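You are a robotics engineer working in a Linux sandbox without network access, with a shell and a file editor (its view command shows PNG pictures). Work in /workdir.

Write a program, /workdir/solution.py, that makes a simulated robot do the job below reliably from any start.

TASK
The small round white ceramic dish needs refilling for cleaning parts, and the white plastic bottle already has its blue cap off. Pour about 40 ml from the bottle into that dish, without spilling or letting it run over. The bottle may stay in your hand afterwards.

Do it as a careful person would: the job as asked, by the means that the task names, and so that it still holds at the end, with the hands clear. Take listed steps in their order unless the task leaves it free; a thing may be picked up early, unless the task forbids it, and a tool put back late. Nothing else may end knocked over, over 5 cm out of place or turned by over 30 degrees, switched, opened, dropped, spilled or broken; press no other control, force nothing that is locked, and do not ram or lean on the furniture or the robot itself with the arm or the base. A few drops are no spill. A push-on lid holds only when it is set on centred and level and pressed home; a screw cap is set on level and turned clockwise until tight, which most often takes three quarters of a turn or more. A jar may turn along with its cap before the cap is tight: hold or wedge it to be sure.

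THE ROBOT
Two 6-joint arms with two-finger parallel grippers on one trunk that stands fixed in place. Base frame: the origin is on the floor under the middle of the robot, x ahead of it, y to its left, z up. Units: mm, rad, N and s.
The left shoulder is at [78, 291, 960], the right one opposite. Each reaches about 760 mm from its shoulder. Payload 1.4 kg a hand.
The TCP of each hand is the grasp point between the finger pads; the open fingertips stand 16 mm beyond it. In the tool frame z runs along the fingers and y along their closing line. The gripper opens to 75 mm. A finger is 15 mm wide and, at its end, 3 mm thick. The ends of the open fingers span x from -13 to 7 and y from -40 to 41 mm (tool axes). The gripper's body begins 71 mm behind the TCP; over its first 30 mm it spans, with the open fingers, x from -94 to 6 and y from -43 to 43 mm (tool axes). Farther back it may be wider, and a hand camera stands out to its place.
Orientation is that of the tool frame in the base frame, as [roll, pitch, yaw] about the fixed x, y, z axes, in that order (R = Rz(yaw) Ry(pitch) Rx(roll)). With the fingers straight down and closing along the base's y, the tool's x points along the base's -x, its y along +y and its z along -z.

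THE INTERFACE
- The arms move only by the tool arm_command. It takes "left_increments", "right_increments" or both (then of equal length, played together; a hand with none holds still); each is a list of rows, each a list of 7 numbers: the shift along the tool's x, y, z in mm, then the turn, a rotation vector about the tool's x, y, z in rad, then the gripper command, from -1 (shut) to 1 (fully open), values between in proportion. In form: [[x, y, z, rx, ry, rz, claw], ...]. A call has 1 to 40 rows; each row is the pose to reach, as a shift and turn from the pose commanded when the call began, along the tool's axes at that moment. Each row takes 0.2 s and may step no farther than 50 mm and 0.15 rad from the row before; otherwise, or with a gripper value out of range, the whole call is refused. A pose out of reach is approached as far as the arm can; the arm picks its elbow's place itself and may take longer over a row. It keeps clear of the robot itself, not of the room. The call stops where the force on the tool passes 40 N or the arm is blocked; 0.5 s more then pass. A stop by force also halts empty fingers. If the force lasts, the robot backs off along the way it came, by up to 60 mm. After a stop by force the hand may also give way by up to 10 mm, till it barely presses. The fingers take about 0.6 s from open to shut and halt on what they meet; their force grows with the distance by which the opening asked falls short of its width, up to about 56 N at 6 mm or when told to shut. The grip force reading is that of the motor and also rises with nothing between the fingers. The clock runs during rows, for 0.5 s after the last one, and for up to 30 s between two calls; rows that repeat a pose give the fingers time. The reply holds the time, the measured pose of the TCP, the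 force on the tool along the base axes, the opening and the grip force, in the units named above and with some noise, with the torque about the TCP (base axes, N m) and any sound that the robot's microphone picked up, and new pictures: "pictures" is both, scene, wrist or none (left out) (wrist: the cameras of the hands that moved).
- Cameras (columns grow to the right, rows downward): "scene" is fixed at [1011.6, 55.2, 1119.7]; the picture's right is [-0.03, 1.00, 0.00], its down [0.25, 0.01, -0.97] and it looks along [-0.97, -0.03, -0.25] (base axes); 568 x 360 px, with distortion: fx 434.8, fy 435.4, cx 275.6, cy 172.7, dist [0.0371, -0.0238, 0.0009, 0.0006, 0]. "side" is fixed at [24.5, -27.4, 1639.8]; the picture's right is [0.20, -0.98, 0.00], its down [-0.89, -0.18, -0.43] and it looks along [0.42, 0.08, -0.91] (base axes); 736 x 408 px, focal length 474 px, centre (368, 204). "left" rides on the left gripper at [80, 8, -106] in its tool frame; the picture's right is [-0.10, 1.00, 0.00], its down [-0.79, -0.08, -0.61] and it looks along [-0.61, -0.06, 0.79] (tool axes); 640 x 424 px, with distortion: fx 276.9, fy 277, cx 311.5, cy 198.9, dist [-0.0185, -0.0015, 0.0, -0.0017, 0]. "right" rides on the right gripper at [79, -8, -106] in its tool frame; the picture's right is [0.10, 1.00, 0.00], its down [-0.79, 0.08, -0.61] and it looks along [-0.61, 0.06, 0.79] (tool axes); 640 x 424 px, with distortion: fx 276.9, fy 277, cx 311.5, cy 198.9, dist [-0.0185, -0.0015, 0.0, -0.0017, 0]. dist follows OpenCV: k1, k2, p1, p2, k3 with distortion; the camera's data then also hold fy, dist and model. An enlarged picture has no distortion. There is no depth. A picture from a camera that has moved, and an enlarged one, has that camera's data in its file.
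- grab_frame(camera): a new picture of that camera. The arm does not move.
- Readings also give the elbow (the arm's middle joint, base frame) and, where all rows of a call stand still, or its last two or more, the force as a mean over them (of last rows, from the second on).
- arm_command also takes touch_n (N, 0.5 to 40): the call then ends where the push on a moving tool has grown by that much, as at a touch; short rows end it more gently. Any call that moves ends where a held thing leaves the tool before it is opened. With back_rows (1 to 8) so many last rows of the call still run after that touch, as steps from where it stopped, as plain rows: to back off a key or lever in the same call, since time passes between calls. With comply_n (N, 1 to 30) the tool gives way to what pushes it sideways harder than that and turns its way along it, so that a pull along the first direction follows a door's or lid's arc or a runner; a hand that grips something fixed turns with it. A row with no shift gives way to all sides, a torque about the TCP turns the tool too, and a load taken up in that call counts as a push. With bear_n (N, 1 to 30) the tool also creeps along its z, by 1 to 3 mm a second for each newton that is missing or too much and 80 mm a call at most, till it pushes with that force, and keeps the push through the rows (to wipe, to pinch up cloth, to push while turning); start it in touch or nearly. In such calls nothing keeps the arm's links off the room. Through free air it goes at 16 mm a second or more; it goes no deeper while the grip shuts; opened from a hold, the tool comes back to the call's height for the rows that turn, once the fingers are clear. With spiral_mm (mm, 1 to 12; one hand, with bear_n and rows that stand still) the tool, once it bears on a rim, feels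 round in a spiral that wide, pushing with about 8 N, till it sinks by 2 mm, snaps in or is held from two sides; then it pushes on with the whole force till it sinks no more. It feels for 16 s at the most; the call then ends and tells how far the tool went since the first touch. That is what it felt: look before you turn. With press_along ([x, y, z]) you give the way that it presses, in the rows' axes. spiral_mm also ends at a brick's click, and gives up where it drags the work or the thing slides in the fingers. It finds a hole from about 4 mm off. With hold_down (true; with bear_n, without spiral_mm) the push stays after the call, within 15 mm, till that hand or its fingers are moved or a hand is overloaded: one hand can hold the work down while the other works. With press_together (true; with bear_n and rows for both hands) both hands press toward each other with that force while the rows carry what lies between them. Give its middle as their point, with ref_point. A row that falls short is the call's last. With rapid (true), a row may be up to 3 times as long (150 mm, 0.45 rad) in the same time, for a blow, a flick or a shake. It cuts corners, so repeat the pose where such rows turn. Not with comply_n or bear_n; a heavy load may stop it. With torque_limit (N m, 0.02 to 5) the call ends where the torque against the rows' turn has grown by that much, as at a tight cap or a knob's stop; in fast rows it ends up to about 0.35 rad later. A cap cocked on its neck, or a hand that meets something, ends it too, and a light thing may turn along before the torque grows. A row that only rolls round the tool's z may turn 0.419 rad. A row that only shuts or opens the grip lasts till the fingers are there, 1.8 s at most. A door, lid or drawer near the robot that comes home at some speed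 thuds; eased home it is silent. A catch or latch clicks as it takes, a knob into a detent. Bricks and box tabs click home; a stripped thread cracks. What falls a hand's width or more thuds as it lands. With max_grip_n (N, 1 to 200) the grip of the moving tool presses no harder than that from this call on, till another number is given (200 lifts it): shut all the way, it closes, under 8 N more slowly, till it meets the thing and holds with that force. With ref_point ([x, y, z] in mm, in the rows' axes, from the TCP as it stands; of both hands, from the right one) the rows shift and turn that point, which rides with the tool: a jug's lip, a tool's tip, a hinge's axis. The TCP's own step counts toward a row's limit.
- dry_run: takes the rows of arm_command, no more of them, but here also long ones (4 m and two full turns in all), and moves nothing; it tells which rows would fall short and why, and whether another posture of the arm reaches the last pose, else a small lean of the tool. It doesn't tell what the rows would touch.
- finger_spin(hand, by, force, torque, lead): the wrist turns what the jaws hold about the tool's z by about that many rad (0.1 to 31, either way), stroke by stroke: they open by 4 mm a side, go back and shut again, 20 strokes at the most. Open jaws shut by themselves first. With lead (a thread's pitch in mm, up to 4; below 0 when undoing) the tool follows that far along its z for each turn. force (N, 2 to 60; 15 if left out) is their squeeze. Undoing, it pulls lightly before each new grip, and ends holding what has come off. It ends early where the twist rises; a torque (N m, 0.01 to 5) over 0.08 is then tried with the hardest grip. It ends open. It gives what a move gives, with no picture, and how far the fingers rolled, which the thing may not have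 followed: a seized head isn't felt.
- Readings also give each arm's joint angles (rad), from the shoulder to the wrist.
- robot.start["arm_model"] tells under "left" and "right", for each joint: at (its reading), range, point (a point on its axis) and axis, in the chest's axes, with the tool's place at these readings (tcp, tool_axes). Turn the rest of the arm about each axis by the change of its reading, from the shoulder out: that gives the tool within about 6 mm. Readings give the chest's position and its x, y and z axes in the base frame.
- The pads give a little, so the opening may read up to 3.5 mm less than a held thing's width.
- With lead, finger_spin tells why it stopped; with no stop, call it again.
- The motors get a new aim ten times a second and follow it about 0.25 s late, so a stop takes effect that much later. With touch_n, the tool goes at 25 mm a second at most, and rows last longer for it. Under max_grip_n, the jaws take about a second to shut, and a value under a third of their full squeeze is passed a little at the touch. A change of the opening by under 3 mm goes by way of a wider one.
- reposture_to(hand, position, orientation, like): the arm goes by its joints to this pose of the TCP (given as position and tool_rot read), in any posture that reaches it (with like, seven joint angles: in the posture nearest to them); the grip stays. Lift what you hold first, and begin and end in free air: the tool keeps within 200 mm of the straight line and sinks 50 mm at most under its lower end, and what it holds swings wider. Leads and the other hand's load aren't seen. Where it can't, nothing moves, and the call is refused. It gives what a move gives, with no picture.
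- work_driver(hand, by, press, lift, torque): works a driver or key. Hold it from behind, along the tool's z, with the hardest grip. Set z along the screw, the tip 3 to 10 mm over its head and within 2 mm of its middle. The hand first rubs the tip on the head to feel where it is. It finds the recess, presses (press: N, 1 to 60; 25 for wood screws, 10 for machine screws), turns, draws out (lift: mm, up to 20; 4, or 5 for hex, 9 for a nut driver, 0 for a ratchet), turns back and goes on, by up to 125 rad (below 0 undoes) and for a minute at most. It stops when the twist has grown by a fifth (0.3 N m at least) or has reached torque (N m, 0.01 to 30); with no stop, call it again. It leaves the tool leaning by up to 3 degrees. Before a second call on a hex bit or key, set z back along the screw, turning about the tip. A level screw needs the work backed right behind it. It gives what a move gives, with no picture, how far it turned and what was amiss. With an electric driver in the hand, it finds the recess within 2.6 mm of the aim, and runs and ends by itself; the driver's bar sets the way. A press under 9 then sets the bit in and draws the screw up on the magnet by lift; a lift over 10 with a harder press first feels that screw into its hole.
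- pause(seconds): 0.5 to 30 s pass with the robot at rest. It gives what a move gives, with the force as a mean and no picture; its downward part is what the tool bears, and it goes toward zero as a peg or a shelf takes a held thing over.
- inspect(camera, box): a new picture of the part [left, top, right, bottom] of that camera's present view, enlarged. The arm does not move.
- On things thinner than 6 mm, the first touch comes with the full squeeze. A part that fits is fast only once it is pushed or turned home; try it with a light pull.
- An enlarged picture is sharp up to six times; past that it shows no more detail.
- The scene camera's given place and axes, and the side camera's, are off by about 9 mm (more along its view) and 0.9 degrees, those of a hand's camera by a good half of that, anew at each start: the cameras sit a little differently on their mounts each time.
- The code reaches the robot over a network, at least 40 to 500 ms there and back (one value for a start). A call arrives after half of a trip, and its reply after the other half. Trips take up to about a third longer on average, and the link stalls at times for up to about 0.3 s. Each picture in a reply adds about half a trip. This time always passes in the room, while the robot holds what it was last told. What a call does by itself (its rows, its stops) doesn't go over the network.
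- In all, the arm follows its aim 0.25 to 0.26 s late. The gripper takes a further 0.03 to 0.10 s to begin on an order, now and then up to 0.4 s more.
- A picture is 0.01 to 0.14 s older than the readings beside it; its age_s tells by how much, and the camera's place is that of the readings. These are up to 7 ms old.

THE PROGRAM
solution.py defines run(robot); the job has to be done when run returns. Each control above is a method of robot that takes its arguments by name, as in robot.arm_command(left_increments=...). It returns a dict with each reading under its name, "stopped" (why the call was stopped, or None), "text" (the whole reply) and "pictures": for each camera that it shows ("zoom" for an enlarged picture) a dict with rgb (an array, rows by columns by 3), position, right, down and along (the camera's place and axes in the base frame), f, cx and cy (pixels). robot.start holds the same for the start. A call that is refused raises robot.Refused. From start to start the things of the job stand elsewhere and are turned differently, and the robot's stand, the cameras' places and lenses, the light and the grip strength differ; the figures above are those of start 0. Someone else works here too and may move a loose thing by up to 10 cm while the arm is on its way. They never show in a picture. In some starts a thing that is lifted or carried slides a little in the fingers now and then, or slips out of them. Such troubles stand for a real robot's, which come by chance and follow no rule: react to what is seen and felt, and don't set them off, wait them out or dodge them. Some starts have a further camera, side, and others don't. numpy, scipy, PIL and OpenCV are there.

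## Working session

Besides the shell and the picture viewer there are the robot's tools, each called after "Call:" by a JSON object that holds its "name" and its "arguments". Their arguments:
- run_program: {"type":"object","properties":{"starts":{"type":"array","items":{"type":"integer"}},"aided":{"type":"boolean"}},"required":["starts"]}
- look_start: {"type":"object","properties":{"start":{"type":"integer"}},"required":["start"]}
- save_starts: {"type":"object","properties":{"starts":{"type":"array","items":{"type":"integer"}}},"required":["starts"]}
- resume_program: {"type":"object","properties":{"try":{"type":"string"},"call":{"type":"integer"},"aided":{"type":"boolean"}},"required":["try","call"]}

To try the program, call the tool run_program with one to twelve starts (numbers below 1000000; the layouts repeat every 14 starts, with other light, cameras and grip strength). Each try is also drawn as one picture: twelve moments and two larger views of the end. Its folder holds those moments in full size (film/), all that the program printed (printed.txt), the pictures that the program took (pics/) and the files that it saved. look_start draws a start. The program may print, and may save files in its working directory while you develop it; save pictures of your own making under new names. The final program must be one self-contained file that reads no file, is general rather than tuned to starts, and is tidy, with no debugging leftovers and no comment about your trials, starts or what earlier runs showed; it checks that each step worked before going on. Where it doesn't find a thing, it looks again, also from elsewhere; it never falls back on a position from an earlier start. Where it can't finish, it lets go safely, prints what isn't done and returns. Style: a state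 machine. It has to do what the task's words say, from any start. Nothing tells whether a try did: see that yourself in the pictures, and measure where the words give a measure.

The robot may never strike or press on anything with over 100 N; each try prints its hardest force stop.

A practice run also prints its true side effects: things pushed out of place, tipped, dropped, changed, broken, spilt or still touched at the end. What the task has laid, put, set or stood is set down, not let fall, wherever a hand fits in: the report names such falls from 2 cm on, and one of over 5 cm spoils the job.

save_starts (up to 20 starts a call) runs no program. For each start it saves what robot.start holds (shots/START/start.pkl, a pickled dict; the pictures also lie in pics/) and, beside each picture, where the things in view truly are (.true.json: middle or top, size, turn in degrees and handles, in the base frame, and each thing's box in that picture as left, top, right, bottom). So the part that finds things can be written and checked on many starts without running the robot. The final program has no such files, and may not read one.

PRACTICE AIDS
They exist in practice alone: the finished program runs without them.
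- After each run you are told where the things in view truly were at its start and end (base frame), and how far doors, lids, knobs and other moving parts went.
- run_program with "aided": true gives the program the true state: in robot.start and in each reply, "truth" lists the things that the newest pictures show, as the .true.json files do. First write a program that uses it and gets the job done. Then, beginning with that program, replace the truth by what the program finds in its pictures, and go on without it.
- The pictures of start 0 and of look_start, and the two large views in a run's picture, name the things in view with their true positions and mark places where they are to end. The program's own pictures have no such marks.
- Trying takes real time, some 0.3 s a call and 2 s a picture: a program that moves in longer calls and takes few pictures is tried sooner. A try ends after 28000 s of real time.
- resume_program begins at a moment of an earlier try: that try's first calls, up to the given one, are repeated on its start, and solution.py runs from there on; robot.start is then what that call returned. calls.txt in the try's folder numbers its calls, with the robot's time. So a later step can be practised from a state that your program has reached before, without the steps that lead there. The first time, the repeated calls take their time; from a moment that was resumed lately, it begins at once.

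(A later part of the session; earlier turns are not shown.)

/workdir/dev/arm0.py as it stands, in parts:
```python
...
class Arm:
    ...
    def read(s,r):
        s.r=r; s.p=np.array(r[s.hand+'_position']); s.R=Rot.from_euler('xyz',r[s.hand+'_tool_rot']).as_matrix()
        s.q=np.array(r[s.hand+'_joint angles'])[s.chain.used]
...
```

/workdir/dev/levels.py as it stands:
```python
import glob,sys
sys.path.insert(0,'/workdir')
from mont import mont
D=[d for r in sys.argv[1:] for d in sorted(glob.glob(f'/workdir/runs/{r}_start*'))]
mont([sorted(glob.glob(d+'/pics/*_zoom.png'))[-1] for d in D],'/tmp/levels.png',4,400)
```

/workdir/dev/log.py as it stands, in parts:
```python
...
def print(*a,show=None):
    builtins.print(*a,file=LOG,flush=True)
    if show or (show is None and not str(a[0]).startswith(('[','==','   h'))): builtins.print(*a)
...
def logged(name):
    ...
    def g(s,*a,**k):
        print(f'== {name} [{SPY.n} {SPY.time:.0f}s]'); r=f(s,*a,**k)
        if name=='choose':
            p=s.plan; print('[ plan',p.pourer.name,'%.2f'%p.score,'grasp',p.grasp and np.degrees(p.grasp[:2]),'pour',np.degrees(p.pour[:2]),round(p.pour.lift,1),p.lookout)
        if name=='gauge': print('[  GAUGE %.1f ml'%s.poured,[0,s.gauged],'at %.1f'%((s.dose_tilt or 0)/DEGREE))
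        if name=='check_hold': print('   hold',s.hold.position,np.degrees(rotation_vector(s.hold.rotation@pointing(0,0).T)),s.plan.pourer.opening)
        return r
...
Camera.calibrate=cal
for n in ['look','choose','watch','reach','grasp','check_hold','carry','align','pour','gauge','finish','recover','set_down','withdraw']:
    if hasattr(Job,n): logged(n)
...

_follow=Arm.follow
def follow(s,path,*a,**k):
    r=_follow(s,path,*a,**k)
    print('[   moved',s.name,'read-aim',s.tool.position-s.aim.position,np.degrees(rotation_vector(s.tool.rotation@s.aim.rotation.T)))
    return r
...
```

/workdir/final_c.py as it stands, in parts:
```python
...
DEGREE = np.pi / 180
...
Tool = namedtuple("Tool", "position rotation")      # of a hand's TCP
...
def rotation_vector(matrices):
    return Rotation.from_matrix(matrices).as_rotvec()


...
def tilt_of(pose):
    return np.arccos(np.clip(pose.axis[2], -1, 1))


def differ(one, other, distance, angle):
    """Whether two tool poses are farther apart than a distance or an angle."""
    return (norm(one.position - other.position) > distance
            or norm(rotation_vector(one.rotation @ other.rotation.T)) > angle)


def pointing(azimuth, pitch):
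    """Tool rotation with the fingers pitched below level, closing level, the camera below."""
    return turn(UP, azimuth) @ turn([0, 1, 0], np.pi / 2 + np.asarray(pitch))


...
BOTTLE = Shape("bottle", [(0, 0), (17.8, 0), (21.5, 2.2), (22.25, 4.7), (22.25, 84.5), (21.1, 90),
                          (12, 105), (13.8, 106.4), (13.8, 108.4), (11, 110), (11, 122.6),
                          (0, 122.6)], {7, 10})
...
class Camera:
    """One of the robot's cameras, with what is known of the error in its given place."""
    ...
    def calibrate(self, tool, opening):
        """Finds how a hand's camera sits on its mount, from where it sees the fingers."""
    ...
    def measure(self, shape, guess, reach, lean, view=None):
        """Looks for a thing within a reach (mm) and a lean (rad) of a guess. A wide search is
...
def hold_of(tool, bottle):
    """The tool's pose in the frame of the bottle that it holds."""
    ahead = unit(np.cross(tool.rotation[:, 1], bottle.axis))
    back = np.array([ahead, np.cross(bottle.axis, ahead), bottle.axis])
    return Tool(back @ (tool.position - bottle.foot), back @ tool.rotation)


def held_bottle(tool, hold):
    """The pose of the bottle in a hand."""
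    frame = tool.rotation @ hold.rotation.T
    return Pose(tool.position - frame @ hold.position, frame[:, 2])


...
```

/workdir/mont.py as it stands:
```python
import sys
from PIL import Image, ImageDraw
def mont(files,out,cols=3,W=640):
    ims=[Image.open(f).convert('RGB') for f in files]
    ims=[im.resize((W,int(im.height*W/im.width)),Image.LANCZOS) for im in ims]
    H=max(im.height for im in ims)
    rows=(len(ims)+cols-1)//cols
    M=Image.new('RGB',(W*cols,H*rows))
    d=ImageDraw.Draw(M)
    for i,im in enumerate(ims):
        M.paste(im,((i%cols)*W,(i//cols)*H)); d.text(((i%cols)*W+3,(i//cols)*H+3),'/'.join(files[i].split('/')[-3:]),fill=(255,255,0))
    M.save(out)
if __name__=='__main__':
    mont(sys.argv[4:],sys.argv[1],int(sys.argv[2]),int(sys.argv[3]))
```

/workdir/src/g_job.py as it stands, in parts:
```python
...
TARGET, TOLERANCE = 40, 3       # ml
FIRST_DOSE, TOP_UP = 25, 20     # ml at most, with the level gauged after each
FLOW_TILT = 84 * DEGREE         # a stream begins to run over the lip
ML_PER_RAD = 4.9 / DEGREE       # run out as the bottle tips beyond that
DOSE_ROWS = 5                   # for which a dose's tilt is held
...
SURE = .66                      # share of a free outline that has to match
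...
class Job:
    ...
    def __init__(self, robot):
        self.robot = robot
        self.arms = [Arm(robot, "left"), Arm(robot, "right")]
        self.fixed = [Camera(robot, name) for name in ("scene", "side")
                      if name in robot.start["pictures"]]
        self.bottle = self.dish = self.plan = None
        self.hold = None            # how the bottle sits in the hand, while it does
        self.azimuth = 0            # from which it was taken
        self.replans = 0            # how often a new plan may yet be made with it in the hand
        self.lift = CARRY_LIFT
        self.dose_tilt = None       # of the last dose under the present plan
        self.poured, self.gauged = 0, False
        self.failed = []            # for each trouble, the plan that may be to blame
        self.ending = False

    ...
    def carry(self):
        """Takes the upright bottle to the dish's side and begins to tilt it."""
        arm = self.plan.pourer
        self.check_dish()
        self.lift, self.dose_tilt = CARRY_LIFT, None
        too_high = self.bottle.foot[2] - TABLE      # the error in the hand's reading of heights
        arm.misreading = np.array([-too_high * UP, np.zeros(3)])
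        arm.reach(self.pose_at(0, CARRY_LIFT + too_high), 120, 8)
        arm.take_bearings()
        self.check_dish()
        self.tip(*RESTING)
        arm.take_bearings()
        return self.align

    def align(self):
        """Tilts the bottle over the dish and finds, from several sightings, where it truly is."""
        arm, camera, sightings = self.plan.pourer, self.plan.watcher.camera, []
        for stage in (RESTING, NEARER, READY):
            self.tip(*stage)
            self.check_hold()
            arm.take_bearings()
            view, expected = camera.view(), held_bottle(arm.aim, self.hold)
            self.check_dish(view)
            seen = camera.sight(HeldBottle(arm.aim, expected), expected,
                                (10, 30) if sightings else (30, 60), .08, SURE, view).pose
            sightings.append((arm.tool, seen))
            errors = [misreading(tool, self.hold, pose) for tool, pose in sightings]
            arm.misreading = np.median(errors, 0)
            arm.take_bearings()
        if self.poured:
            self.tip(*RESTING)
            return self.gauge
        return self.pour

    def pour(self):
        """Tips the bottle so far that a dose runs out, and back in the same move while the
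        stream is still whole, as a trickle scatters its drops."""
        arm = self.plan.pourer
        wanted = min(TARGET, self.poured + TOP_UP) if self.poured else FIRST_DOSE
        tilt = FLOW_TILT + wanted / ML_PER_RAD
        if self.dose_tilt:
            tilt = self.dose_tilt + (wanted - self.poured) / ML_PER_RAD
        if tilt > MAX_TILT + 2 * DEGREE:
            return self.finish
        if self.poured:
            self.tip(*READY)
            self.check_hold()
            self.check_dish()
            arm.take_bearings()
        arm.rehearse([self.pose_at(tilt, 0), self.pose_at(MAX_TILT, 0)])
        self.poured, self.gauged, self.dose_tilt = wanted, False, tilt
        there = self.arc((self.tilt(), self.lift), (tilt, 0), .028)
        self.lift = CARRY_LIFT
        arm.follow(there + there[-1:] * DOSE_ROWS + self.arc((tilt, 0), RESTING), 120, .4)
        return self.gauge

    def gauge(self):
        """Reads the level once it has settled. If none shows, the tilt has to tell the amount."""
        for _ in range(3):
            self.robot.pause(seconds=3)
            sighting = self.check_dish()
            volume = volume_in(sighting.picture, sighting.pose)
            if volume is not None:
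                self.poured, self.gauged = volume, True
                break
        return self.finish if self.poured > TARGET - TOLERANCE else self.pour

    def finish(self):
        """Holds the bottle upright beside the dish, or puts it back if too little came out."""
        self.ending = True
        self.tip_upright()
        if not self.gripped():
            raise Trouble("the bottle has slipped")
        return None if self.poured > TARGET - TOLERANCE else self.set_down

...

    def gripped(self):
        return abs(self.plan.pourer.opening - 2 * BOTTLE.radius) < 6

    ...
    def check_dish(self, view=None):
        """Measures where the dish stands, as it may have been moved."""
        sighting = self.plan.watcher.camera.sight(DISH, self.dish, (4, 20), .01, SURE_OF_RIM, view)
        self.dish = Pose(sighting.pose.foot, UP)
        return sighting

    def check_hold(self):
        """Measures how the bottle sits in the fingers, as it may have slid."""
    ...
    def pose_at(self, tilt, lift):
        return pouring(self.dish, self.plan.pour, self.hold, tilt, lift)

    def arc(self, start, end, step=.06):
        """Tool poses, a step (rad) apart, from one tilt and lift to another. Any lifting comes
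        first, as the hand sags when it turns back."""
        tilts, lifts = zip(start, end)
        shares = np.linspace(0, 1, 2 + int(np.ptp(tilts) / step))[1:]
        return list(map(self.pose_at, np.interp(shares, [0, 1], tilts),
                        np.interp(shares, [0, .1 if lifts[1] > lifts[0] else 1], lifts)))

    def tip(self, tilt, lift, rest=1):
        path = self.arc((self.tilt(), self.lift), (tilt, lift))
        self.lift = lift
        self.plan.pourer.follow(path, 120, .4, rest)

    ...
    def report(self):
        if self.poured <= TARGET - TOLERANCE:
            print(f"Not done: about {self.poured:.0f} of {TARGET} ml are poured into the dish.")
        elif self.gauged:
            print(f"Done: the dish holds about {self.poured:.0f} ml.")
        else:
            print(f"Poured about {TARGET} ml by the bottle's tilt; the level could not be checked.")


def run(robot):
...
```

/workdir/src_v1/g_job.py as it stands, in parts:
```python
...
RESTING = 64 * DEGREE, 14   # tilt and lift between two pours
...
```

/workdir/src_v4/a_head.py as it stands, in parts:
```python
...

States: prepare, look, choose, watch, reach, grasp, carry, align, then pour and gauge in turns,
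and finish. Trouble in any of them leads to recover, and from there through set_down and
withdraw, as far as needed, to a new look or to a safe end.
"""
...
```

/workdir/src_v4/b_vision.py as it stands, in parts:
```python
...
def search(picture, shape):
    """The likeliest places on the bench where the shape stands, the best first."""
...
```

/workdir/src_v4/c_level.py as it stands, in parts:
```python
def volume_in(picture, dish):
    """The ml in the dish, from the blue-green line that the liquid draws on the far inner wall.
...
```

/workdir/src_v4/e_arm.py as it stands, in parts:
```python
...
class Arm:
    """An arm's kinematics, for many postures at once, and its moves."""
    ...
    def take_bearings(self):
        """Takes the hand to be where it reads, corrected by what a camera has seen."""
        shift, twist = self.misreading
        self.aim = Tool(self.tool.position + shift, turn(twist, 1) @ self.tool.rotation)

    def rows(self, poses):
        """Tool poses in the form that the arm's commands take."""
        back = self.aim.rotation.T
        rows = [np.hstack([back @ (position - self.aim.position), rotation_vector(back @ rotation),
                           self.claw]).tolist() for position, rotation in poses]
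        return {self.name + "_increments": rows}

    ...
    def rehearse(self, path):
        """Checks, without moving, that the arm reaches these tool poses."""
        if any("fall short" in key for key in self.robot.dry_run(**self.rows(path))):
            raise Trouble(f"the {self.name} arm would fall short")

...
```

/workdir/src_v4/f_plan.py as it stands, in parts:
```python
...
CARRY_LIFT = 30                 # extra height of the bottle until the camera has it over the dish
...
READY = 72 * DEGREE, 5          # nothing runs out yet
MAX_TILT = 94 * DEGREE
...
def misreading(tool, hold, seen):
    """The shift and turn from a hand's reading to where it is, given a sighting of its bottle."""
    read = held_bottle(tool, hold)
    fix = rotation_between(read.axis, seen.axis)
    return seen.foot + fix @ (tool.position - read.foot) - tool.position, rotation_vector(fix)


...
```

```bash
cd /workdir; cat > dev/g1.py <<'EOF'
import sys,json,glob,numpy as np
from PIL import Image
sys.path.insert(0,'/workdir')
import final_c as S
from final_c import *
np.set_printoptions(suppress=True,precision=1,linewidth=200)
def load(p):
    d=json.load(open(p[:-4]+'.json')); d={k:(np.array(v) if isinstance(v,list) else v) for k,v in d.items()}
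    d['rgb']=np.array(Image.open(p).convert('RGB')); return d
class Fake:
    def __init__(s,n): s.n=n; s.d=None
    def grab_frame(s,camera): return {'pictures':{camera:s.d}}
def tool_of(d,d0,t0):
    A=lambda d:Rotation.from_matrix([d['right'],d['down'],d['along']]).as_matrix()
    R=A(d).T@A(d0)
    return Tool(d['position']+R@(t0.position-d0['position']),R@t0.rotation)
def cam_tool(d,name):
    s=1 if name=='left' else -1
    ax=np.array([[-.10*s,1,0],[-.79,-.08*s,-.61],[-.61,-.06*s,.79]]); ax=Rotation.from_matrix(ax).as_matrix()
    A=Rotation.from_matrix([d['right'],d['down'],d['along']]).as_matrix()
    R=A.T@ax
    return Tool(d['position']-R@np.array([80,8*s,-106.]),R)
if __name__=='__main__':
  for run in sys.argv[2:]:
    name=sys.argv[1]; F=sorted(glob.glob(f'/workdir/runs/{run}/pics/*_{name}.png'))
    fk=Fake(name); cam=Camera(fk,name); fk.d=load(F[1]); cam.calibrate(cam_tool(fk.d,name),74.7); print(run,'mount',cam.mount)
    hold=Tool(np.array([2,0,68.]),pointing(0,30*DEGREE))
    for f in F[5:]:
        fk.d=load(f); t=cam_tool(fk.d,name); exp=held_bottle(t,hold)
        s=cam.measure(BOTTLE,exp,10,.12); h=hold_of(t,s.pose)
        if s.quality>.42 and differ(h,hold,1.5,DEGREE): hold=h
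        print(f[-12:],'q %.2f'%s.quality,h.position,np.degrees(rotation_vector(h.rotation@pointing(0,0).T)),'kept' if hold is not h else 'NEW','tool',t.position,'pitch %.1f'%np.degrees(tilt_of(held_bottle(t,Tool(np.array([2,0,68.]),pointing(0,30*DEGREE))))))
EOF
python3 dev/g1.py left 038_start3010 038_start3014 039_start3010; A=runs/038_start3010/pics; B=runs/038_start3014/pics; python3 mont.py /tmp/m.png 3 600 $A/052_left.png $A/064_left.png $A/075_left.png $B/052_left.png $B/064_left.png $B/075_left.png
```

```text
038_start3010 mount [ 0.5  2.5 -3.3]
025_left.png q 0.74 [ 3.7  3.8 68.6] [ 0.1 30.5  0. ] NEW tool [319.7  13.  873.9] pitch 6.7
030_left.png q 0.70 [ 6.1 -0.6 69.4] [ 0.6 31.4  0.2] NEW tool [321.7  11.5 923.7] pitch 6.7
041_left.png q 0.66 [ 6.2 -0.6 69.4] [ 0.6 31.4  0.2] kept tool [444.6  10.8 906.4] pitch 59.0
046_left.png q 0.66 [ 6.  -0.6 69.6] [ 0.6 31.2  0.2] kept tool [448.4   5.9 874.4] pitch 59.9
052_left.png q 0.69 [ 5.8 -0.7 69.6] [ 0.7 31.   0.2] kept tool [441.9   5.9 846.5] pitch 66.7
064_left.png q 0.67 [ 5.9 -0.6 69.6] [ 0.6 31.1  0.2] kept tool [440.7   1.2 855.2] pitch 66.1
075_left.png q 0.69 [ 3.1 -0.4 70.2] [-0.3 38.4 -0.1] NEW tool [442.2   4.3 852.5] pitch 66.8
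038_start3014 mount [6.5 2.1 3.3]
025_left.png q 0.68 [ 1.6  0.6 70.4] [-0.2 29.  -0.1] NEW tool [478.6  51.  860.5] pitch 3.0
030_left.png q 0.65 [ 3.5 -0.  71.1] [ 0.6 28.2  0.1] NEW tool [480.5  51.2 909.8] pitch 3.1
041_left.png q 0.70 [ 4.8 -0.  71.6] [ 0.4 29.1  0.1] kept tool [412.8 -86.1 894.6] pitch 56.6
046_left.png q 0.67 [ 5.8  0.  71.7] [-0.  31.3 -0. ] NEW tool [413.2 -89.1 864.3] pitch 60.9
052_left.png q 0.74 [ 5.8  0.1 71.7] [-0.1 31.4 -0. ] kept tool [412.6 -92.7 846.7] pitch 68.5
064_left.png q 0.70 [ 5.8  0.1 71.7] [-0.1 31.5 -0. ] kept tool [411.  -93.6 848.2] pitch 69.0
075_left.png q 0.72 [ 6.7 -0.  71.4] [ 0.1 35.4  0. ] NEW tool [410.  -91.1 848. ] pitch 69.5
039_start3010 mount [ 0.5  2.5 -3.3]
027_left.png q 0.80 [ 2.9  4.4 71.2] [ 0.5 30.3  0.1] NEW tool [319.7  13.8 876. ] pitch 7.2
032_left.png q 0.73 [ 0.9 -2.7 64.1] [-0.7 30.2 -0.2] NEW tool [314.1  14.8 869.4] pitch 6.2
037_left.png q 0.66 [ 1.5 -0.4 64.3] [-1.4 30.9 -0.4] NEW tool [314.4  16.2 917.5] pitch 5.7
048_left.png q 0.63 [ 1.3 -0.5 64.4] [-1.3 30.5 -0.3] kept tool [438.9  10.3 907.5] pitch 59.6
069_left.png q 0.62 [ 2.2 -0.4 65.7] [-0.3 34.7 -0.1] NEW tool [435.5  12.5 907.7] pitch 59.6
074_left.png q 0.63 [ 2.2 -0.4 65.7] [-0.3 34.7 -0.1] kept tool [440.2   6.7 871.6] pitch 63.5
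080_left.png q 0.66 [ 2.  -0.5 65.8] [-0.2 34.6 -0.1] kept tool [438.9   3.8 852.6] pitch 69.6
092_left.png q 0.66 [ 2.  -0.5 65.8] [-0.3 34.5 -0.1] kept tool [436.8   3.4 853.9] pitch 69.2
```

View /tmp/m.png

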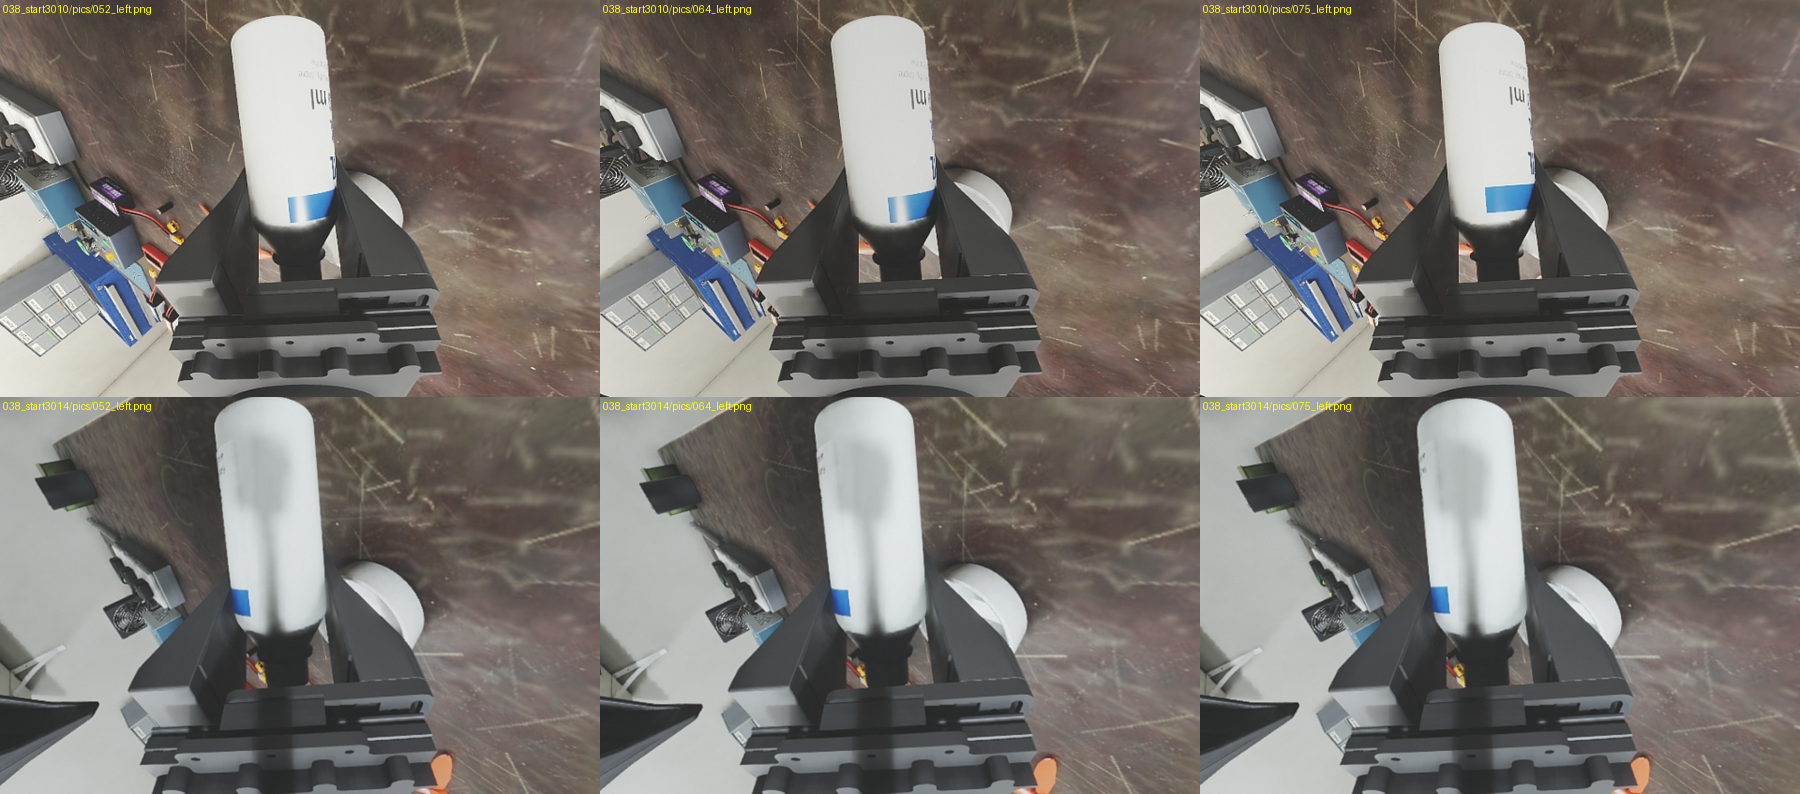

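```bash
cd /workdir; cat > dev/g2.py <<'EOF'
import re,glob
for d in sorted(glob.glob('/workdir/runs/0[2-3]*_start*')):
    try: L=open(d+'/log.txt').read().splitlines()
    except: continue
    state='';prev=None;rows=[]
    for i,l in enumerate(L):
        m=re.match(r'== (\w+)',l)
        if m and m[1]!='check_hold': state=m[1]
        if l.startswith('   hold'):
            v=[float(x) for x in re.findall(r'-?[\d.]+',l)]
            own=re.search(r'q=([\d.]+).*tilt ([\d.]+) dax ([\d.]+) \| ?(.*)',L[i-1])
            w=next((x for x in L[i+1:i+4] if 'bottle q' in x),'') if state=='align' else ''
            w=re.search(r'q=([\d.]+).*tilt ([\d.]+)',w)
            if own: rows.append((state,v[4],own[1],float(own[2]),w and float(w[2]),own[4].split('] ')[-1]))
    for a,b in zip(rows,rows[1:]):
        if abs(a[1]-b[1])>.9 and a[0] in('align','pour') and b[0] in ('align','pour'):
            f=lambda r:'%s hold %.1f q%s own %.1f watch-own %s true-own %s'%(r[0],r[1],r[2],r[3],r[4] and '%.1f'%(r[4]-r[3]),r[5] and r[5]!='None' and '%.1f'%(float(r[5])-r[3]))
            print(d.split('/')[-1],f(a),'->',f(b))
EOF
python3 dev/g2.py 2>&1 | tail -50
```

```text
020_start29 align hold 34.0 q0.72 own 69.7 watch-own 2.3 true-own 1.3 -> pour hold 36.5 q0.72 own 68.0 watch-own None true-own 1.0
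020_start38 align hold 30.8 q0.65 own 56.2 watch-own 1.3 true-own 1.8 -> align hold 32.3 q0.66 own 63.1 watch-own 2.1 true-own 1.9
020_start39 align hold 32.3 q0.66 own 65.4 watch-own -0.2 true-own -0.4 -> align hold 33.3 q0.66 own 72.1 watch-own 0.1 true-own -0.1
021_start39 align hold 30.2 q0.67 own 56.6 watch-own -1.0 true-own -0.6 -> align hold 31.5 q0.64 own 65.7 watch-own -0.4 true-own -0.7
022_start21 align hold 31.3 q0.69 own 57.6 watch-own -4.5 true-own -4.6 -> align hold 32.4 q0.71 own 68.7 watch-own -3.5 true-own -3.7
022_start21 align hold 32.4 q0.68 own 76.0 watch-own -3.5 true-own -4.0 -> pour hold 35.4 q0.76 own 74.2 watch-own None true-own -4.2
023_start24 align hold 35.2 q0.67 own 73.9 watch-own -1.6 true-own -1.9 -> pour hold 34.1 q0.66 own 74.5 watch-own None true-own -2.5
023_start25 align hold 33.7 q0.66 own 56.5 watch-own 0.6 true-own 0.5 -> align hold 35.1 q0.64 own 56.5 watch-own 1.5 true-own 1.5
027_start27 align hold 31.2 q0.60 own 57.3 watch-own 4.4 true-own 4.7 -> align hold 32.5 q0.61 own 59.9 watch-own 5.2 true-own 5.1
032_start1007 align hold 28.6 q0.76 own 57.7 watch-own 4.2 true-own  -> align hold 29.6 q0.68 own 60.7 watch-own 4.4 true-own 
032_start1011 align hold 30.3 q0.65 own 57.1 watch-own -1.2 true-own  -> align hold 31.3 q0.68 own 65.9 watch-own -0.8 true-own 
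039_start3010 align hold 30.9 q0.63 own 58.4 watch-own 5.3 true-own  -> align hold 34.7 q0.62 own 55.9 watch-own 5.5 true-own 
```

```bash
cd /workdir; python3 - <<'EOF'
p='src/g_job.py'; s=open(p).read()
def rep(a,b):
    global s
    assert s.count(a)==1,a
    s=s.replace(a,b)
rep("ML_PER_RAD = 4.9 / DEGREE ","ML_PER_RAD = 5.1 / DEGREE ")
rep("""        self.dose_tilt = None       # of the last dose under the present plan
""","""        self.peak = None            # the tool's pose at the top of the present plan's last dose
        self.flow_tilt = FLOW_TILT  # as the doses of the present plan have shown it
""")
rep("self.lift, self.dose_tilt = CARRY_LIFT, None","self.lift, self.peak, self.flow_tilt = CARRY_LIFT, None, FLOW_TILT")
rep("arm, camera, sightings = self.plan.pourer, self.plan.watcher.camera, []","arm, camera, errors = self.plan.pourer, self.plan.watcher.camera, []")
rep("""(10, 30) if sightings else (30, 60), .08, SURE, view).pose
            sightings.append((arm.tool, seen))
            errors = [misreading(tool, self.hold, pose) for tool, pose in sightings]
""","""(10, 30) if errors else (30, 60), .08, SURE, view).pose
            errors.append(misreading(arm.tool, self.hold, seen))
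""")
a=s.index("        wanted = min(TARGET, self.poured + TOP_UP)"); b=s.index("    def finish(self):")
s=s[:a]+'''        wanted = min(TARGET, self.poured + TOP_UP) if self.poured else FIRST_DOSE
        tilt = self.flow_tilt + wanted / ML_PER_RAD
        if tilt > MAX_TILT + 2 * DEGREE:
            return self.finish
        arm.rehearse([self.pose_at(tilt, 0), self.pose_at(MAX_TILT, 0)])
        there = self.arc((self.tilt(), self.lift), (tilt, 0), .028)
        self.poured, self.gauged, self.peak, self.lift = wanted, False, there[-1], CARRY_LIFT
        arm.follow(there + [self.peak] * DOSE_ROWS + self.arc((tilt, 0), RESTING), 120, .4)
        return self.gauge

    def gauge(self):
        """Reads the level once it has settled. If none shows, the tilt has to tell the amount."""
        for _ in range(3):
            self.robot.pause(seconds=3)
            sighting = self.check_dish()
            volume = volume_in(sighting.picture, sighting.pose)
            if volume is not None:
                self.poured, self.gauged = volume, True
                break
        return self.finish if self.gauged and self.enough() else self.adjust

    def adjust(self):
        """Gets ready for another dose, and learns from the last one where the flow begins.
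        If the bottle has slid meanwhile, its tilt in that dose lies between two values."""
        held = self.hold
        self.tip(*READY)
        self.check_hold()
        self.check_dish()
        self.plan.pourer.take_bearings()
        if not self.peak:
            return self.pour
        tilts = np.sort([tilt_of(held_bottle(self.peak, hold)) for hold in (held, self.hold)])
        self.flow_tilt = np.clip(self.flow_tilt, *tilts - self.poured / ML_PER_RAD)
        return self.finish if self.enough() and np.ptp(tilts) < DEGREE else self.pour

'''+s[b:]
rep("return None if self.poured > TARGET - TOLERANCE else self.set_down","return None if self.enough() else self.set_down")
rep("        if self.poured <= TARGET - TOLERANCE:\n","        if not self.enough():\n")
rep("""    def gripped(self):
""","""    def enough(self):
        return self.poured > TARGET - TOLERANCE

    def gripped(self):
""")
open(p,'w').write(s)
p='src/a_head.py'; s=open(p).read()
rep("""States: prepare, look, choose, watch, reach, grasp, carry, align, then pour and gauge in turns,
and finish. Trouble in any of them leads to recover, and from there through set_down and
withdraw, as far as needed, to a new look or to a safe end.""","""States: prepare, look, choose, watch, reach, grasp, carry, align, then pour, gauge and adjust in
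turns, and finish. Trouble in any of them leads to recover, and from there through set_down and
withdraw, as far as needed, to a new look or to a safe end.""")
open(p,'w').write(s)
p='dev/log.py'; s=open(p).read()
rep("'at %.1f'%((s.dose_tilt or 0)/DEGREE))","'at %.1f'%(tilt_of(held_bottle(s.peak,s.hold))/DEGREE if s.peak else 0))\n        if name=='adjust': print('[  FLOW %.1f'%(s.flow_tilt/DEGREE))")
rep("'gauge','finish'","'gauge','adjust','finish'")
s=s[:s.index("\n_follow=Arm.follow")]+"\n"
open(p,'w').write(s)
EOF
sed -n '/def align/,/def recover/p' src/g_job.py; cat dev/fault.py; ./build.sh dev/log.py
```

```text
    def align(self):
        """Tilts the bottle over the dish and finds, from several sightings, where it truly is."""
        arm, camera, errors = self.plan.pourer, self.plan.watcher.camera, []
        for stage in (RESTING, NEARER, READY):
            self.tip(*stage)
            self.check_hold()
            arm.take_bearings()
            view, expected = camera.view(), held_bottle(arm.aim, self.hold)
            self.check_dish(view)
            seen = camera.sight(HeldBottle(arm.aim, expected), expected,
                                (10, 30) if errors else (30, 60), .08, SURE, view).pose
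            errors.append(misreading(arm.tool, self.hold, seen))
            arm.misreading = np.median(errors, 0)
            arm.take_bearings()
        if self.poured:
            self.tip(*RESTING)
            return self.gauge
        return self.pour

    def pour(self):
        """Tips the bottle so far that a dose runs out, and back in the same move while the
        stream is still whole, as a trickle scatters its drops."""
        arm = self.plan.pourer
        wanted = min(TARGET, self.poured + TOP_UP) if self.poured else FIRST_DOSE
        tilt = self.flow_tilt + wanted / ML_PER_RAD
        if tilt > MAX_TILT + 2 * DEGREE:
            return self.finish
        arm.rehearse([self.pose_at(tilt, 0), self.pose_at(MAX_TILT, 0)])
        there = self.arc((self.tilt(), self.lift), (tilt, 0), .028)
        self.poured, self.gauged, self.peak, self.lift = wanted, False, there[-1], CARRY_LIFT
        arm.follow(there + [self.peak] * DOSE_ROWS + self.arc((tilt, 0), RESTING), 120, .4)
        return self.gauge

    def gauge(self):
        """Reads the level once it has settled. If none shows, the tilt has to tell the amount."""
        for _ in range(3):
            self.robot.pause(seconds=3)
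            sighting = self.check_dish()
            volume = volume_in(sighting.picture, sighting.pose)
            if volume is not None:
                self.poured, self.gauged = volume, True
                break
        return self.finish if self.gauged and self.enough() else self.adjust

    def adjust(self):
        """Gets ready for another dose, and learns from the last one where the flow begins.
        If the bottle has slid meanwhile, its tilt in that dose lies between two values."""
        held = self.hold
        self.tip(*READY)
        self.check_hold()
        self.check_dish()
        self.plan.pourer.take_bearings()
        if not self.peak:
            return self.pour
        tilts = np.sort([tilt_of(held_bottle(self.peak, hold)) for hold in (held, self.hold)])
        self.flow_tilt = np.clip(self.flow_tilt, *tilts - self.poured / ML_PER_RAD)
        return self.finish if self.enough() and np.ptp(tilts) < DEGREE else self.pour

    def finish(self):
        """Holds the bottle upright beside the dish, or puts it back if too little came out."""
        self.ending = True
        self.tip_upright()
        if not self.gripped():
            raise Trouble("the bottle has slipped")
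        return None if self.enough() else self.set_down

    def recover(self):


# ======== FAULTS (software only) ========
def inject(name, when):
    f=getattr(Job,name); count=[0]
    def g(s,*a,**k):
        count[0]+=1
        if when(s,count[0]): raise Trouble('injected %d'%count[0])
        return f(s,*a,**k)
    g.__name__=name; setattr(Job,name,g)
1197 solution.py
```

```bash
cd /workdir; python3 - <<'EOF'
p='src/g_job.py'; s=open(p).read()
def rep(a,b):
    global s
    assert s.count(a)==1,a
    s=s.replace(a,b)
rep('''        self.flow_tilt = np.clip(self.flow_tilt, *tilts - self.poured / ML_PER_RAD)
        return self.finish if self.enough() and np.ptp(tilts) < DEGREE else self.pour
''','''        if self.gauged:
            self.flow_tilt = np.clip(self.flow_tilt, *tilts - self.poured / ML_PER_RAD)
        else:
            self.poured = max(0, tilts[0] - self.flow_tilt) * ML_PER_RAD
        return self.finish if self.enough() else self.pour
''')
rep('''        """Reads the level once it has settled. If none shows, the tilt has to tell the amount."""''','''        """Reads the level once it has settled."""''')
rep('''        """Gets ready for another dose, and learns from the last one where the flow begins.
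        If the bottle has slid meanwhile, its tilt in that dose lies between two values."""''','''        """Gets ready for another dose. The last one's tilt, known only within bounds if the bottle
        has slid meanwhile, tells where the flow begins or, if no level showed, the amount."""''')
open(p,'w').write(s)
EOF
./build.sh dev/log.py; awk 'length>100' src/*.py
```

```text
1200 solution.py
```

Call:
{"name": "run_program", "arguments": {"starts": [3010,3014,3010,3014,3015,2007]}}

```text
start 3010: the program ran to its end; ended at 92 s after 63 calls; force stops 0; side effects: none; picture: runs/040_start3010/film.png
truly, at the start (base frame, mm): alcohol bottle middle [325.0, 30.0, 841.0], turned 87.0 degrees; cleaning dish middle [492.0, 45.0, 794.0], turned -80.0 degrees; alcohol bottle cap middle [400.0, 170.0, 787.0], turned 90.0 degrees; orange right-turning propeller middle [611.0, -92.0, 783.0], turned -134.0 degrees; orange left-turning propeller middle [626.0, 50.0, 783.0], turned -171.0 degrees; capacitor middle [621.0, -201.0, 790.0], turned -170.0 degrees
truly, at the end (base frame, mm): alcohol bottle middle [425.0, 14.0, 865.0], turned 152.0 degrees; cleaning dish middle [492.0, 45.0, 794.0], turned -80.0 degrees; alcohol bottle cap middle [400.0, 170.0, 787.0], turned 90.0 degrees; orange right-turning propeller middle [611.0, -92.0, 783.0], turned -134.0 degrees; orange left-turning propeller middle [626.0, 50.0, 783.0], turned -171.0 degrees; capacitor middle [621.0, -201.0, 790.0], turned -170.0 degrees; green left-turning propeller middle [715.0, -41.0, 783.0], turned 152.0 degrees; spare battery connector middle [663.0, -203.0, 784.0], turned 131.0 degrees; purple battery plug middle [689.0, -201.0, 784.0], turned 96.0 degrees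; arm switch middle [824.0, -29.0, 854.0], turned to -16.0 degrees (shut -16.0, open 16.0); purple standoff middle [705.0, -204.0, 783.0], turned 90.0 degrees; transmitter model wheel middle [828.0, 29.0, 847.0], turned to -0.0 degrees (shut 0.0, open 360.0); battery lead middle [676.0, -261.0, 790.0]; battery lead middle [684.0, -261.0, 790.0]; beeper switch middle [818.0, 86.0, 854.0], turned to -16.0 degrees (shut -16.0, open 16.0); green right-turning propeller middle [797.0, -137.0, 783.0], turned 115.0 degrees
truly, parts that move: arm switch turns from -16 (shut) to 16 (open) degrees: -16 at the start, -16 to -16 on the way, -16 at the end; transmitter model wheel turns from 0 (shut) to 360 (open) degrees: -0 at the start, -0 to -0 on the way, -0 at the end; beeper switch turns from -16 (shut) to 16 (open) degrees: -16 at the start, -16 to -16 on the way, -16 at the end
Done: the dish holds about 41 ml.

start 3014: the program ran to its end; ended at 146 s after 110 calls; force stops 0; side effects: none; picture: runs/040_start3014/film.png
truly, at the start (base frame, mm): alcohol bottle middle [475.0, 56.0, 841.0], turned 21.0 degrees; cleaning dish middle [461.0, -67.0, 794.0], turned 8.0 degrees; alcohol bottle cap middle [400.0, 120.0, 787.0], turned 90.0 degrees; orange right-turning propeller middle [611.0, -142.0, 783.0], turned -134.0 degrees; capacitor middle [621.0, -251.0, 790.0], turned -170.0 degrees; orange left-turning propeller middle [626.0, 0.0, 783.0], turned -171.0 degrees; spare battery connector middle [663.0, -253.0, 784.0], turned 131.0 degrees
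truly, at the end (base frame, mm): alcohol bottle middle [392.0, -109.0, 875.0], turned 31.0 degrees; cleaning dish middle [461.0, -67.0, 794.0], turned 8.0 degrees; orange right-turning propeller middle [611.0, -142.0, 783.0], turned -134.0 degrees; alcohol bottle cap middle [400.0, 120.0, 787.0], turned 90.0 degrees; spare battery connector middle [663.0, -253.0, 784.0], turned 131.0 degrees; orange left-turning propeller middle [626.0, 0.0, 783.0], turned -171.0 degrees; purple battery plug middle [689.0, -251.0, 784.0], turned 96.0 degrees; battery lead middle [676.0, -311.0, 790.0]; battery lead middle [684.0, -311.0, 790.0]; purple flight battery middle [670.0, -395.0, 795.0], turned -92.0 degrees; green left-turning propeller middle [715.0, -91.0, 783.0], turned 152.0 degrees; green right-turning propeller middle [797.0, -187.0, 783.0], turned 115.0 degrees; arm switch middle [824.0, -79.0, 854.0], turned to -16.0 degrees (shut -16.0, open 16.0); battery checker middle [795.0, -318.0, 793.0], turned 90.0 degrees; transmitter model wheel middle [828.0, -21.0, 847.0], turned to -0.0 degrees (shut 0.0, open 360.0); battery charger plug middle [602.0, -560.0, 828.0], turned 90.0 degrees
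truly, parts that move: transmitter model wheel turns from 0 (shut) to 360 (open) degrees: -0 at the start, -0 to -0 on the way, -0 at the end; arm switch turns from -16 (shut) to 16 (open) degrees: -16 at the start, -16 to -16 on the way, -16 at the end; beeper switch turns from -16 (shut) to 16 (open) degrees: -16 at the start, -16 to -16 on the way, -16 at the end
   SHORT left hand would fall short row 1, 2 (row 1: the arm can't take that pose from this posture; short by 1.0 mm and 0.07 rad; no clear posture reaches the last pose from here; it does with the tool turned by [-0.227, 0.07, 0.122] rad about the base axes) None None
Trouble in step pour: the left arm would fall short.
Done: the dish holds about 37 ml.

start 3015: the program ran to its end; ended at 319 s after 146 calls; force stops 0; side effects: none; picture: runs/040_start3015/film.png
truly, at the start (base frame, mm): alcohol bottle middle [318.0, 108.0, 841.0], turned -60.0 degrees; cleaning dish middle [429.0, -127.0, 794.0], turned -127.0 degrees; alcohol bottle cap middle [400.0, 220.0, 787.0], turned 90.0 degrees; capacitor middle [621.0, -151.0, 790.0], turned -170.0 degrees; orange right-turning propeller middle [611.0, -42.0, 783.0], turned -134.0 degrees; orange left-turning propeller middle [626.0, 100.0, 783.0], turned -171.0 degrees
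truly, at the end (base frame, mm): alcohol bottle middle [354.0, -103.0, 888.0], turned -116.0 degrees; cleaning dish middle [429.0, -127.0, 794.0], turned -127.0 degrees; orange right-turning propeller middle [611.0, -42.0, 783.0], turned -134.0 degrees; orange left-turning propeller middle [626.0, 100.0, 783.0], turned -171.0 degrees; alcohol bottle cap middle [400.0, 220.0, 787.0], turned 90.0 degrees; capacitor middle [621.0, -151.0, 790.0], turned -170.0 degrees; spare battery connector middle [663.0, -153.0, 784.0], turned 131.0 degrees; purple battery plug middle [689.0, -151.0, 784.0], turned 96.0 degrees; purple standoff middle [705.0, -154.0, 783.0], turned 90.0 degrees; battery lead middle [676.0, -211.0, 790.0]; battery lead middle [684.0, -211.0, 790.0]; green right-turning propeller middle [797.0, -87.0, 783.0], turned 115.0 degrees; white parts tray middle [776.0, 224.0, 797.0], turned 92.0 degrees; drone transmitter middle [843.0, 80.0, 799.0], turned 93.0 degrees; purple flight battery middle [670.0, -295.0, 795.0], turned -92.0 degrees; battery checker middle [795.0, -218.0, 793.0], turned 90.0 degrees
truly, parts that move: arm switch turns from -16 (shut) to 16 (open) degrees: -16 at the start, -16 to -16 on the way, -16 at the end; transmitter model wheel turns from 0 (shut) to 360 (open) degrees: -0 at the start, -0 to -0 on the way, -0 at the end; beeper switch turns from -16 (shut) to 16 (open) degrees: -16 at the start, -16 to -16 on the way, -16 at the end
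Trouble in step grasp: the bottle has slipped.
Trouble in step grasp: the bottle has slipped.
Trouble in step grasp: the bottle has slipped.
Done: the dish holds about 39 ml.

start 2007: the program ran to its end; ended at 87 s after 63 calls; force stops 0; side effects: none; picture: runs/040_start2007/film.png
truly, at the start (base frame, mm): alcohol bottle middle [318.0, 108.0, 841.0], turned -60.0 degrees; cleaning dish middle [429.0, -127.0, 794.0], turned -127.0 degrees; alcohol bottle cap middle [400.0, 220.0, 787.0], turned 90.0 degrees; capacitor middle [621.0, -151.0, 790.0], turned -170.0 degrees; orange left-turning propeller middle [626.0, 100.0, 783.0], turned -171.0 degrees; orange right-turning propeller middle [611.0, -42.0, 783.0], turned -134.0 degrees; spare battery connector middle [663.0, -153.0, 784.0], turned 131.0 degrees; battery lead middle [676.0, -211.0, 790.0]
truly, at the end (base frame, mm): alcohol bottle middle [355.0, -104.0, 892.0], turned -117.0 degrees; cleaning dish middle [429.0, -127.0, 794.0], turned -127.0 degrees; orange right-turning propeller middle [611.0, -42.0, 783.0], turned -134.0 degrees; orange left-turning propeller middle [626.0, 100.0, 783.0], turned -171.0 degrees; capacitor middle [621.0, -151.0, 790.0], turned -170.0 degrees; alcohol bottle cap middle [400.0, 220.0, 787.0], turned 90.0 degrees; green left-turning propeller middle [715.0, 9.0, 783.0], turned 152.0 degrees; spare battery connector middle [663.0, -153.0, 784.0], turned 131.0 degrees; purple battery plug middle [689.0, -151.0, 784.0], turned 96.0 degrees; purple standoff middle [705.0, -154.0, 783.0], turned 90.0 degrees; battery lead middle [676.0, -211.0, 790.0]; battery lead middle [684.0, -211.0, 790.0]; green right-turning propeller middle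 [797.0, -87.0, 783.0], turned 115.0 degrees; white parts tray middle [776.0, 224.0, 797.0], turned 92.0 degrees; drone transmitter middle [843.0, 80.0, 799.0], turned 93.0 degrees; purple flight battery middle [670.0, -295.0, 795.0], turned -92.0 degrees
truly, parts that move: transmitter model wheel turns from 0 (shut) to 360 (open) degrees: -0 at the start, -0 to -0 on the way, -0 at the end; beeper switch turns from -16 (shut) to 16 (open) degrees: -16 at the start, -16 to -16 on the way, -16 at the end
Done: the dish holds about 39 ml.
```

```bash
cd /workdir; for d in runs/040_*; do echo "## $d"; grep -E "GAUGE|FLOW|   hold|Trouble|plan|SHORT" $d/log.txt | cut -c1-150; done; python3 dev/levels.py 040
```

```text
## runs/040_start2007
[ plan right -0.81 grasp [68.3 30. ] pour [-20.5  30. ] 2.3 [ 0.4  0.6  1.3  0.7  0.8 -1.5]
   hold [ 5.9  0.  70.5] [-0.2 27.2 -0.1] 41.8
   hold [ 5.9  0.  70.5] [-0.2 27.2 -0.1] 41.8
   hold [ 5.9  0.  70.5] [-0.2 27.2 -0.1] 41.8
   hold [ 5.9  0.  70.5] [-0.2 27.2 -0.1] 41.8
[  GAUGE 22.7 ml [0, True] at 88.9
   hold [ 5.9  0.  70.5] [-0.2 27.2 -0.1] 42.0
[  FLOW 84.5
[  GAUGE 39.4 ml [0, True] at 92.3
## runs/040_start3010
[ plan left -0.91 grasp [-74.4  30. ] pour [ 29.7 -40. ] 5.9 [ 0.3  0.7  1.   0.8  0.8 -1.6]
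   hold [ 2.8 -1.  69.6] [ 0.1 31.3  0. ] 41.9
   hold [ 3.1  0.2 78.3] [-0.2 34.  -0.1] 42.0
   hold [ 3.1  0.2 78.3] [-0.2 34.  -0.1] 42.0
   hold [ 3.1  0.2 78.3] [-0.2 34.  -0.1] 42.0
[  GAUGE 22.7 ml [0, True] at 88.9
   hold [ 3.1  0.2 78.3] [-0.2 34.  -0.1] 42.0
[  FLOW 84.5
[  GAUGE 40.9 ml [0, True] at 92.3
## runs/040_start3014
[ plan left -1.05 grasp [-31.7  30. ] pour [ 16.2 -50. ] 10.0 [ 0.1  0.5  1.4  1.   1.  -1.4]
   hold [ 5.2 -0.2 69.8] [-0.2 28.7 -0. ] 41.9
   hold [ 8.8  0.1 71. ] [ 0.3 33.1  0.1] 41.6
   hold [ 8.8  0.1 71. ] [ 0.3 33.1  0.1] 41.6
   hold [ 8.8  0.1 71. ] [ 0.3 33.1  0.1] 41.6
[  GAUGE 24.9 ml [0, True] at 88.9
   hold [11.   0.3 70.3] [-0.4 36.8 -0.1] 41.0
[  FLOW 84.0
[  GAUGE 32.1 ml [0, True] at 91.8
   hold [14.   0.3 68.5] [-0.1 40.4 -0. ] 40.7
[  FLOW 84.0
   SHORT left hand would fall short row 1, 2 (row 1: the arm can't take that pose from this posture; short by 1.0 mm and 0.07 rad; no clear posture re
Trouble in step pour: the left arm would fall short.
[ plan left -3.61 grasp None pour [ 32.7 -50. ] 23.0 [ 0.1  0.5  1.2  1.1  1.  -1.6]
   hold [16.2  0.2 67.4] [-0.  43.3 -0. ] 40.2
   hold [16.2  0.2 67.4] [-0.  43.3 -0. ] 40.2
   hold [16.2  0.2 67.4] [-0.  43.3 -0. ] 40.2
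[  GAUGE 32.1 ml [0, True] at 0.0
   hold [16.2  0.2 67.4] [-0.  43.3 -0. ] 40.2
[  FLOW 84.0
[  GAUGE 37.2 ml [0, True] at 91.8
## runs/040_start3015
[ plan right -0.81 grasp [57.6 30. ] pour [-20.6  30. ] 2.3 [ 0.4  0.6  1.3  0.7  0.8 -1.5]
Trouble in step grasp: the bottle has slipped.
[ plan right -0.82 grasp [67.3 30. ] pour [-20.6  30. ] 2.3 [ 0.4  0.6  1.3  0.7  0.8 -1.5]
Trouble in step grasp: the bottle has slipped.
[ plan right -0.82 grasp [67.4 30. ] pour [-20.6  30. ] 2.3 [ 0.4  0.6  1.3  0.7  0.8 -1.5]
Trouble in step grasp: the bottle has slipped.
[ plan right -0.82 grasp [67.6 30. ] pour [-20.6  30. ] 2.3 [ 0.4  0.6  1.3  0.7  0.8 -1.5]
   hold [ 3.6 -0.1 71.4] [ 0.1 32.8  0. ] 42.9
   hold [ 5.9  0.6 69.5] [ 0.1 32.7  0. ] 42.4
   hold [ 5.9  0.6 69.5] [ 0.1 32.7  0. ] 42.3
   hold [ 5.9  0.6 69.5] [ 0.1 32.7  0. ] 42.3
[  GAUGE 20.5 ml [0, True] at 88.9
   hold [ 5.9  0.6 69.5] [ 0.1 32.7  0. ] 42.3
[  FLOW 84.9
[  GAUGE 39.4 ml [0, True] at 92.7
```

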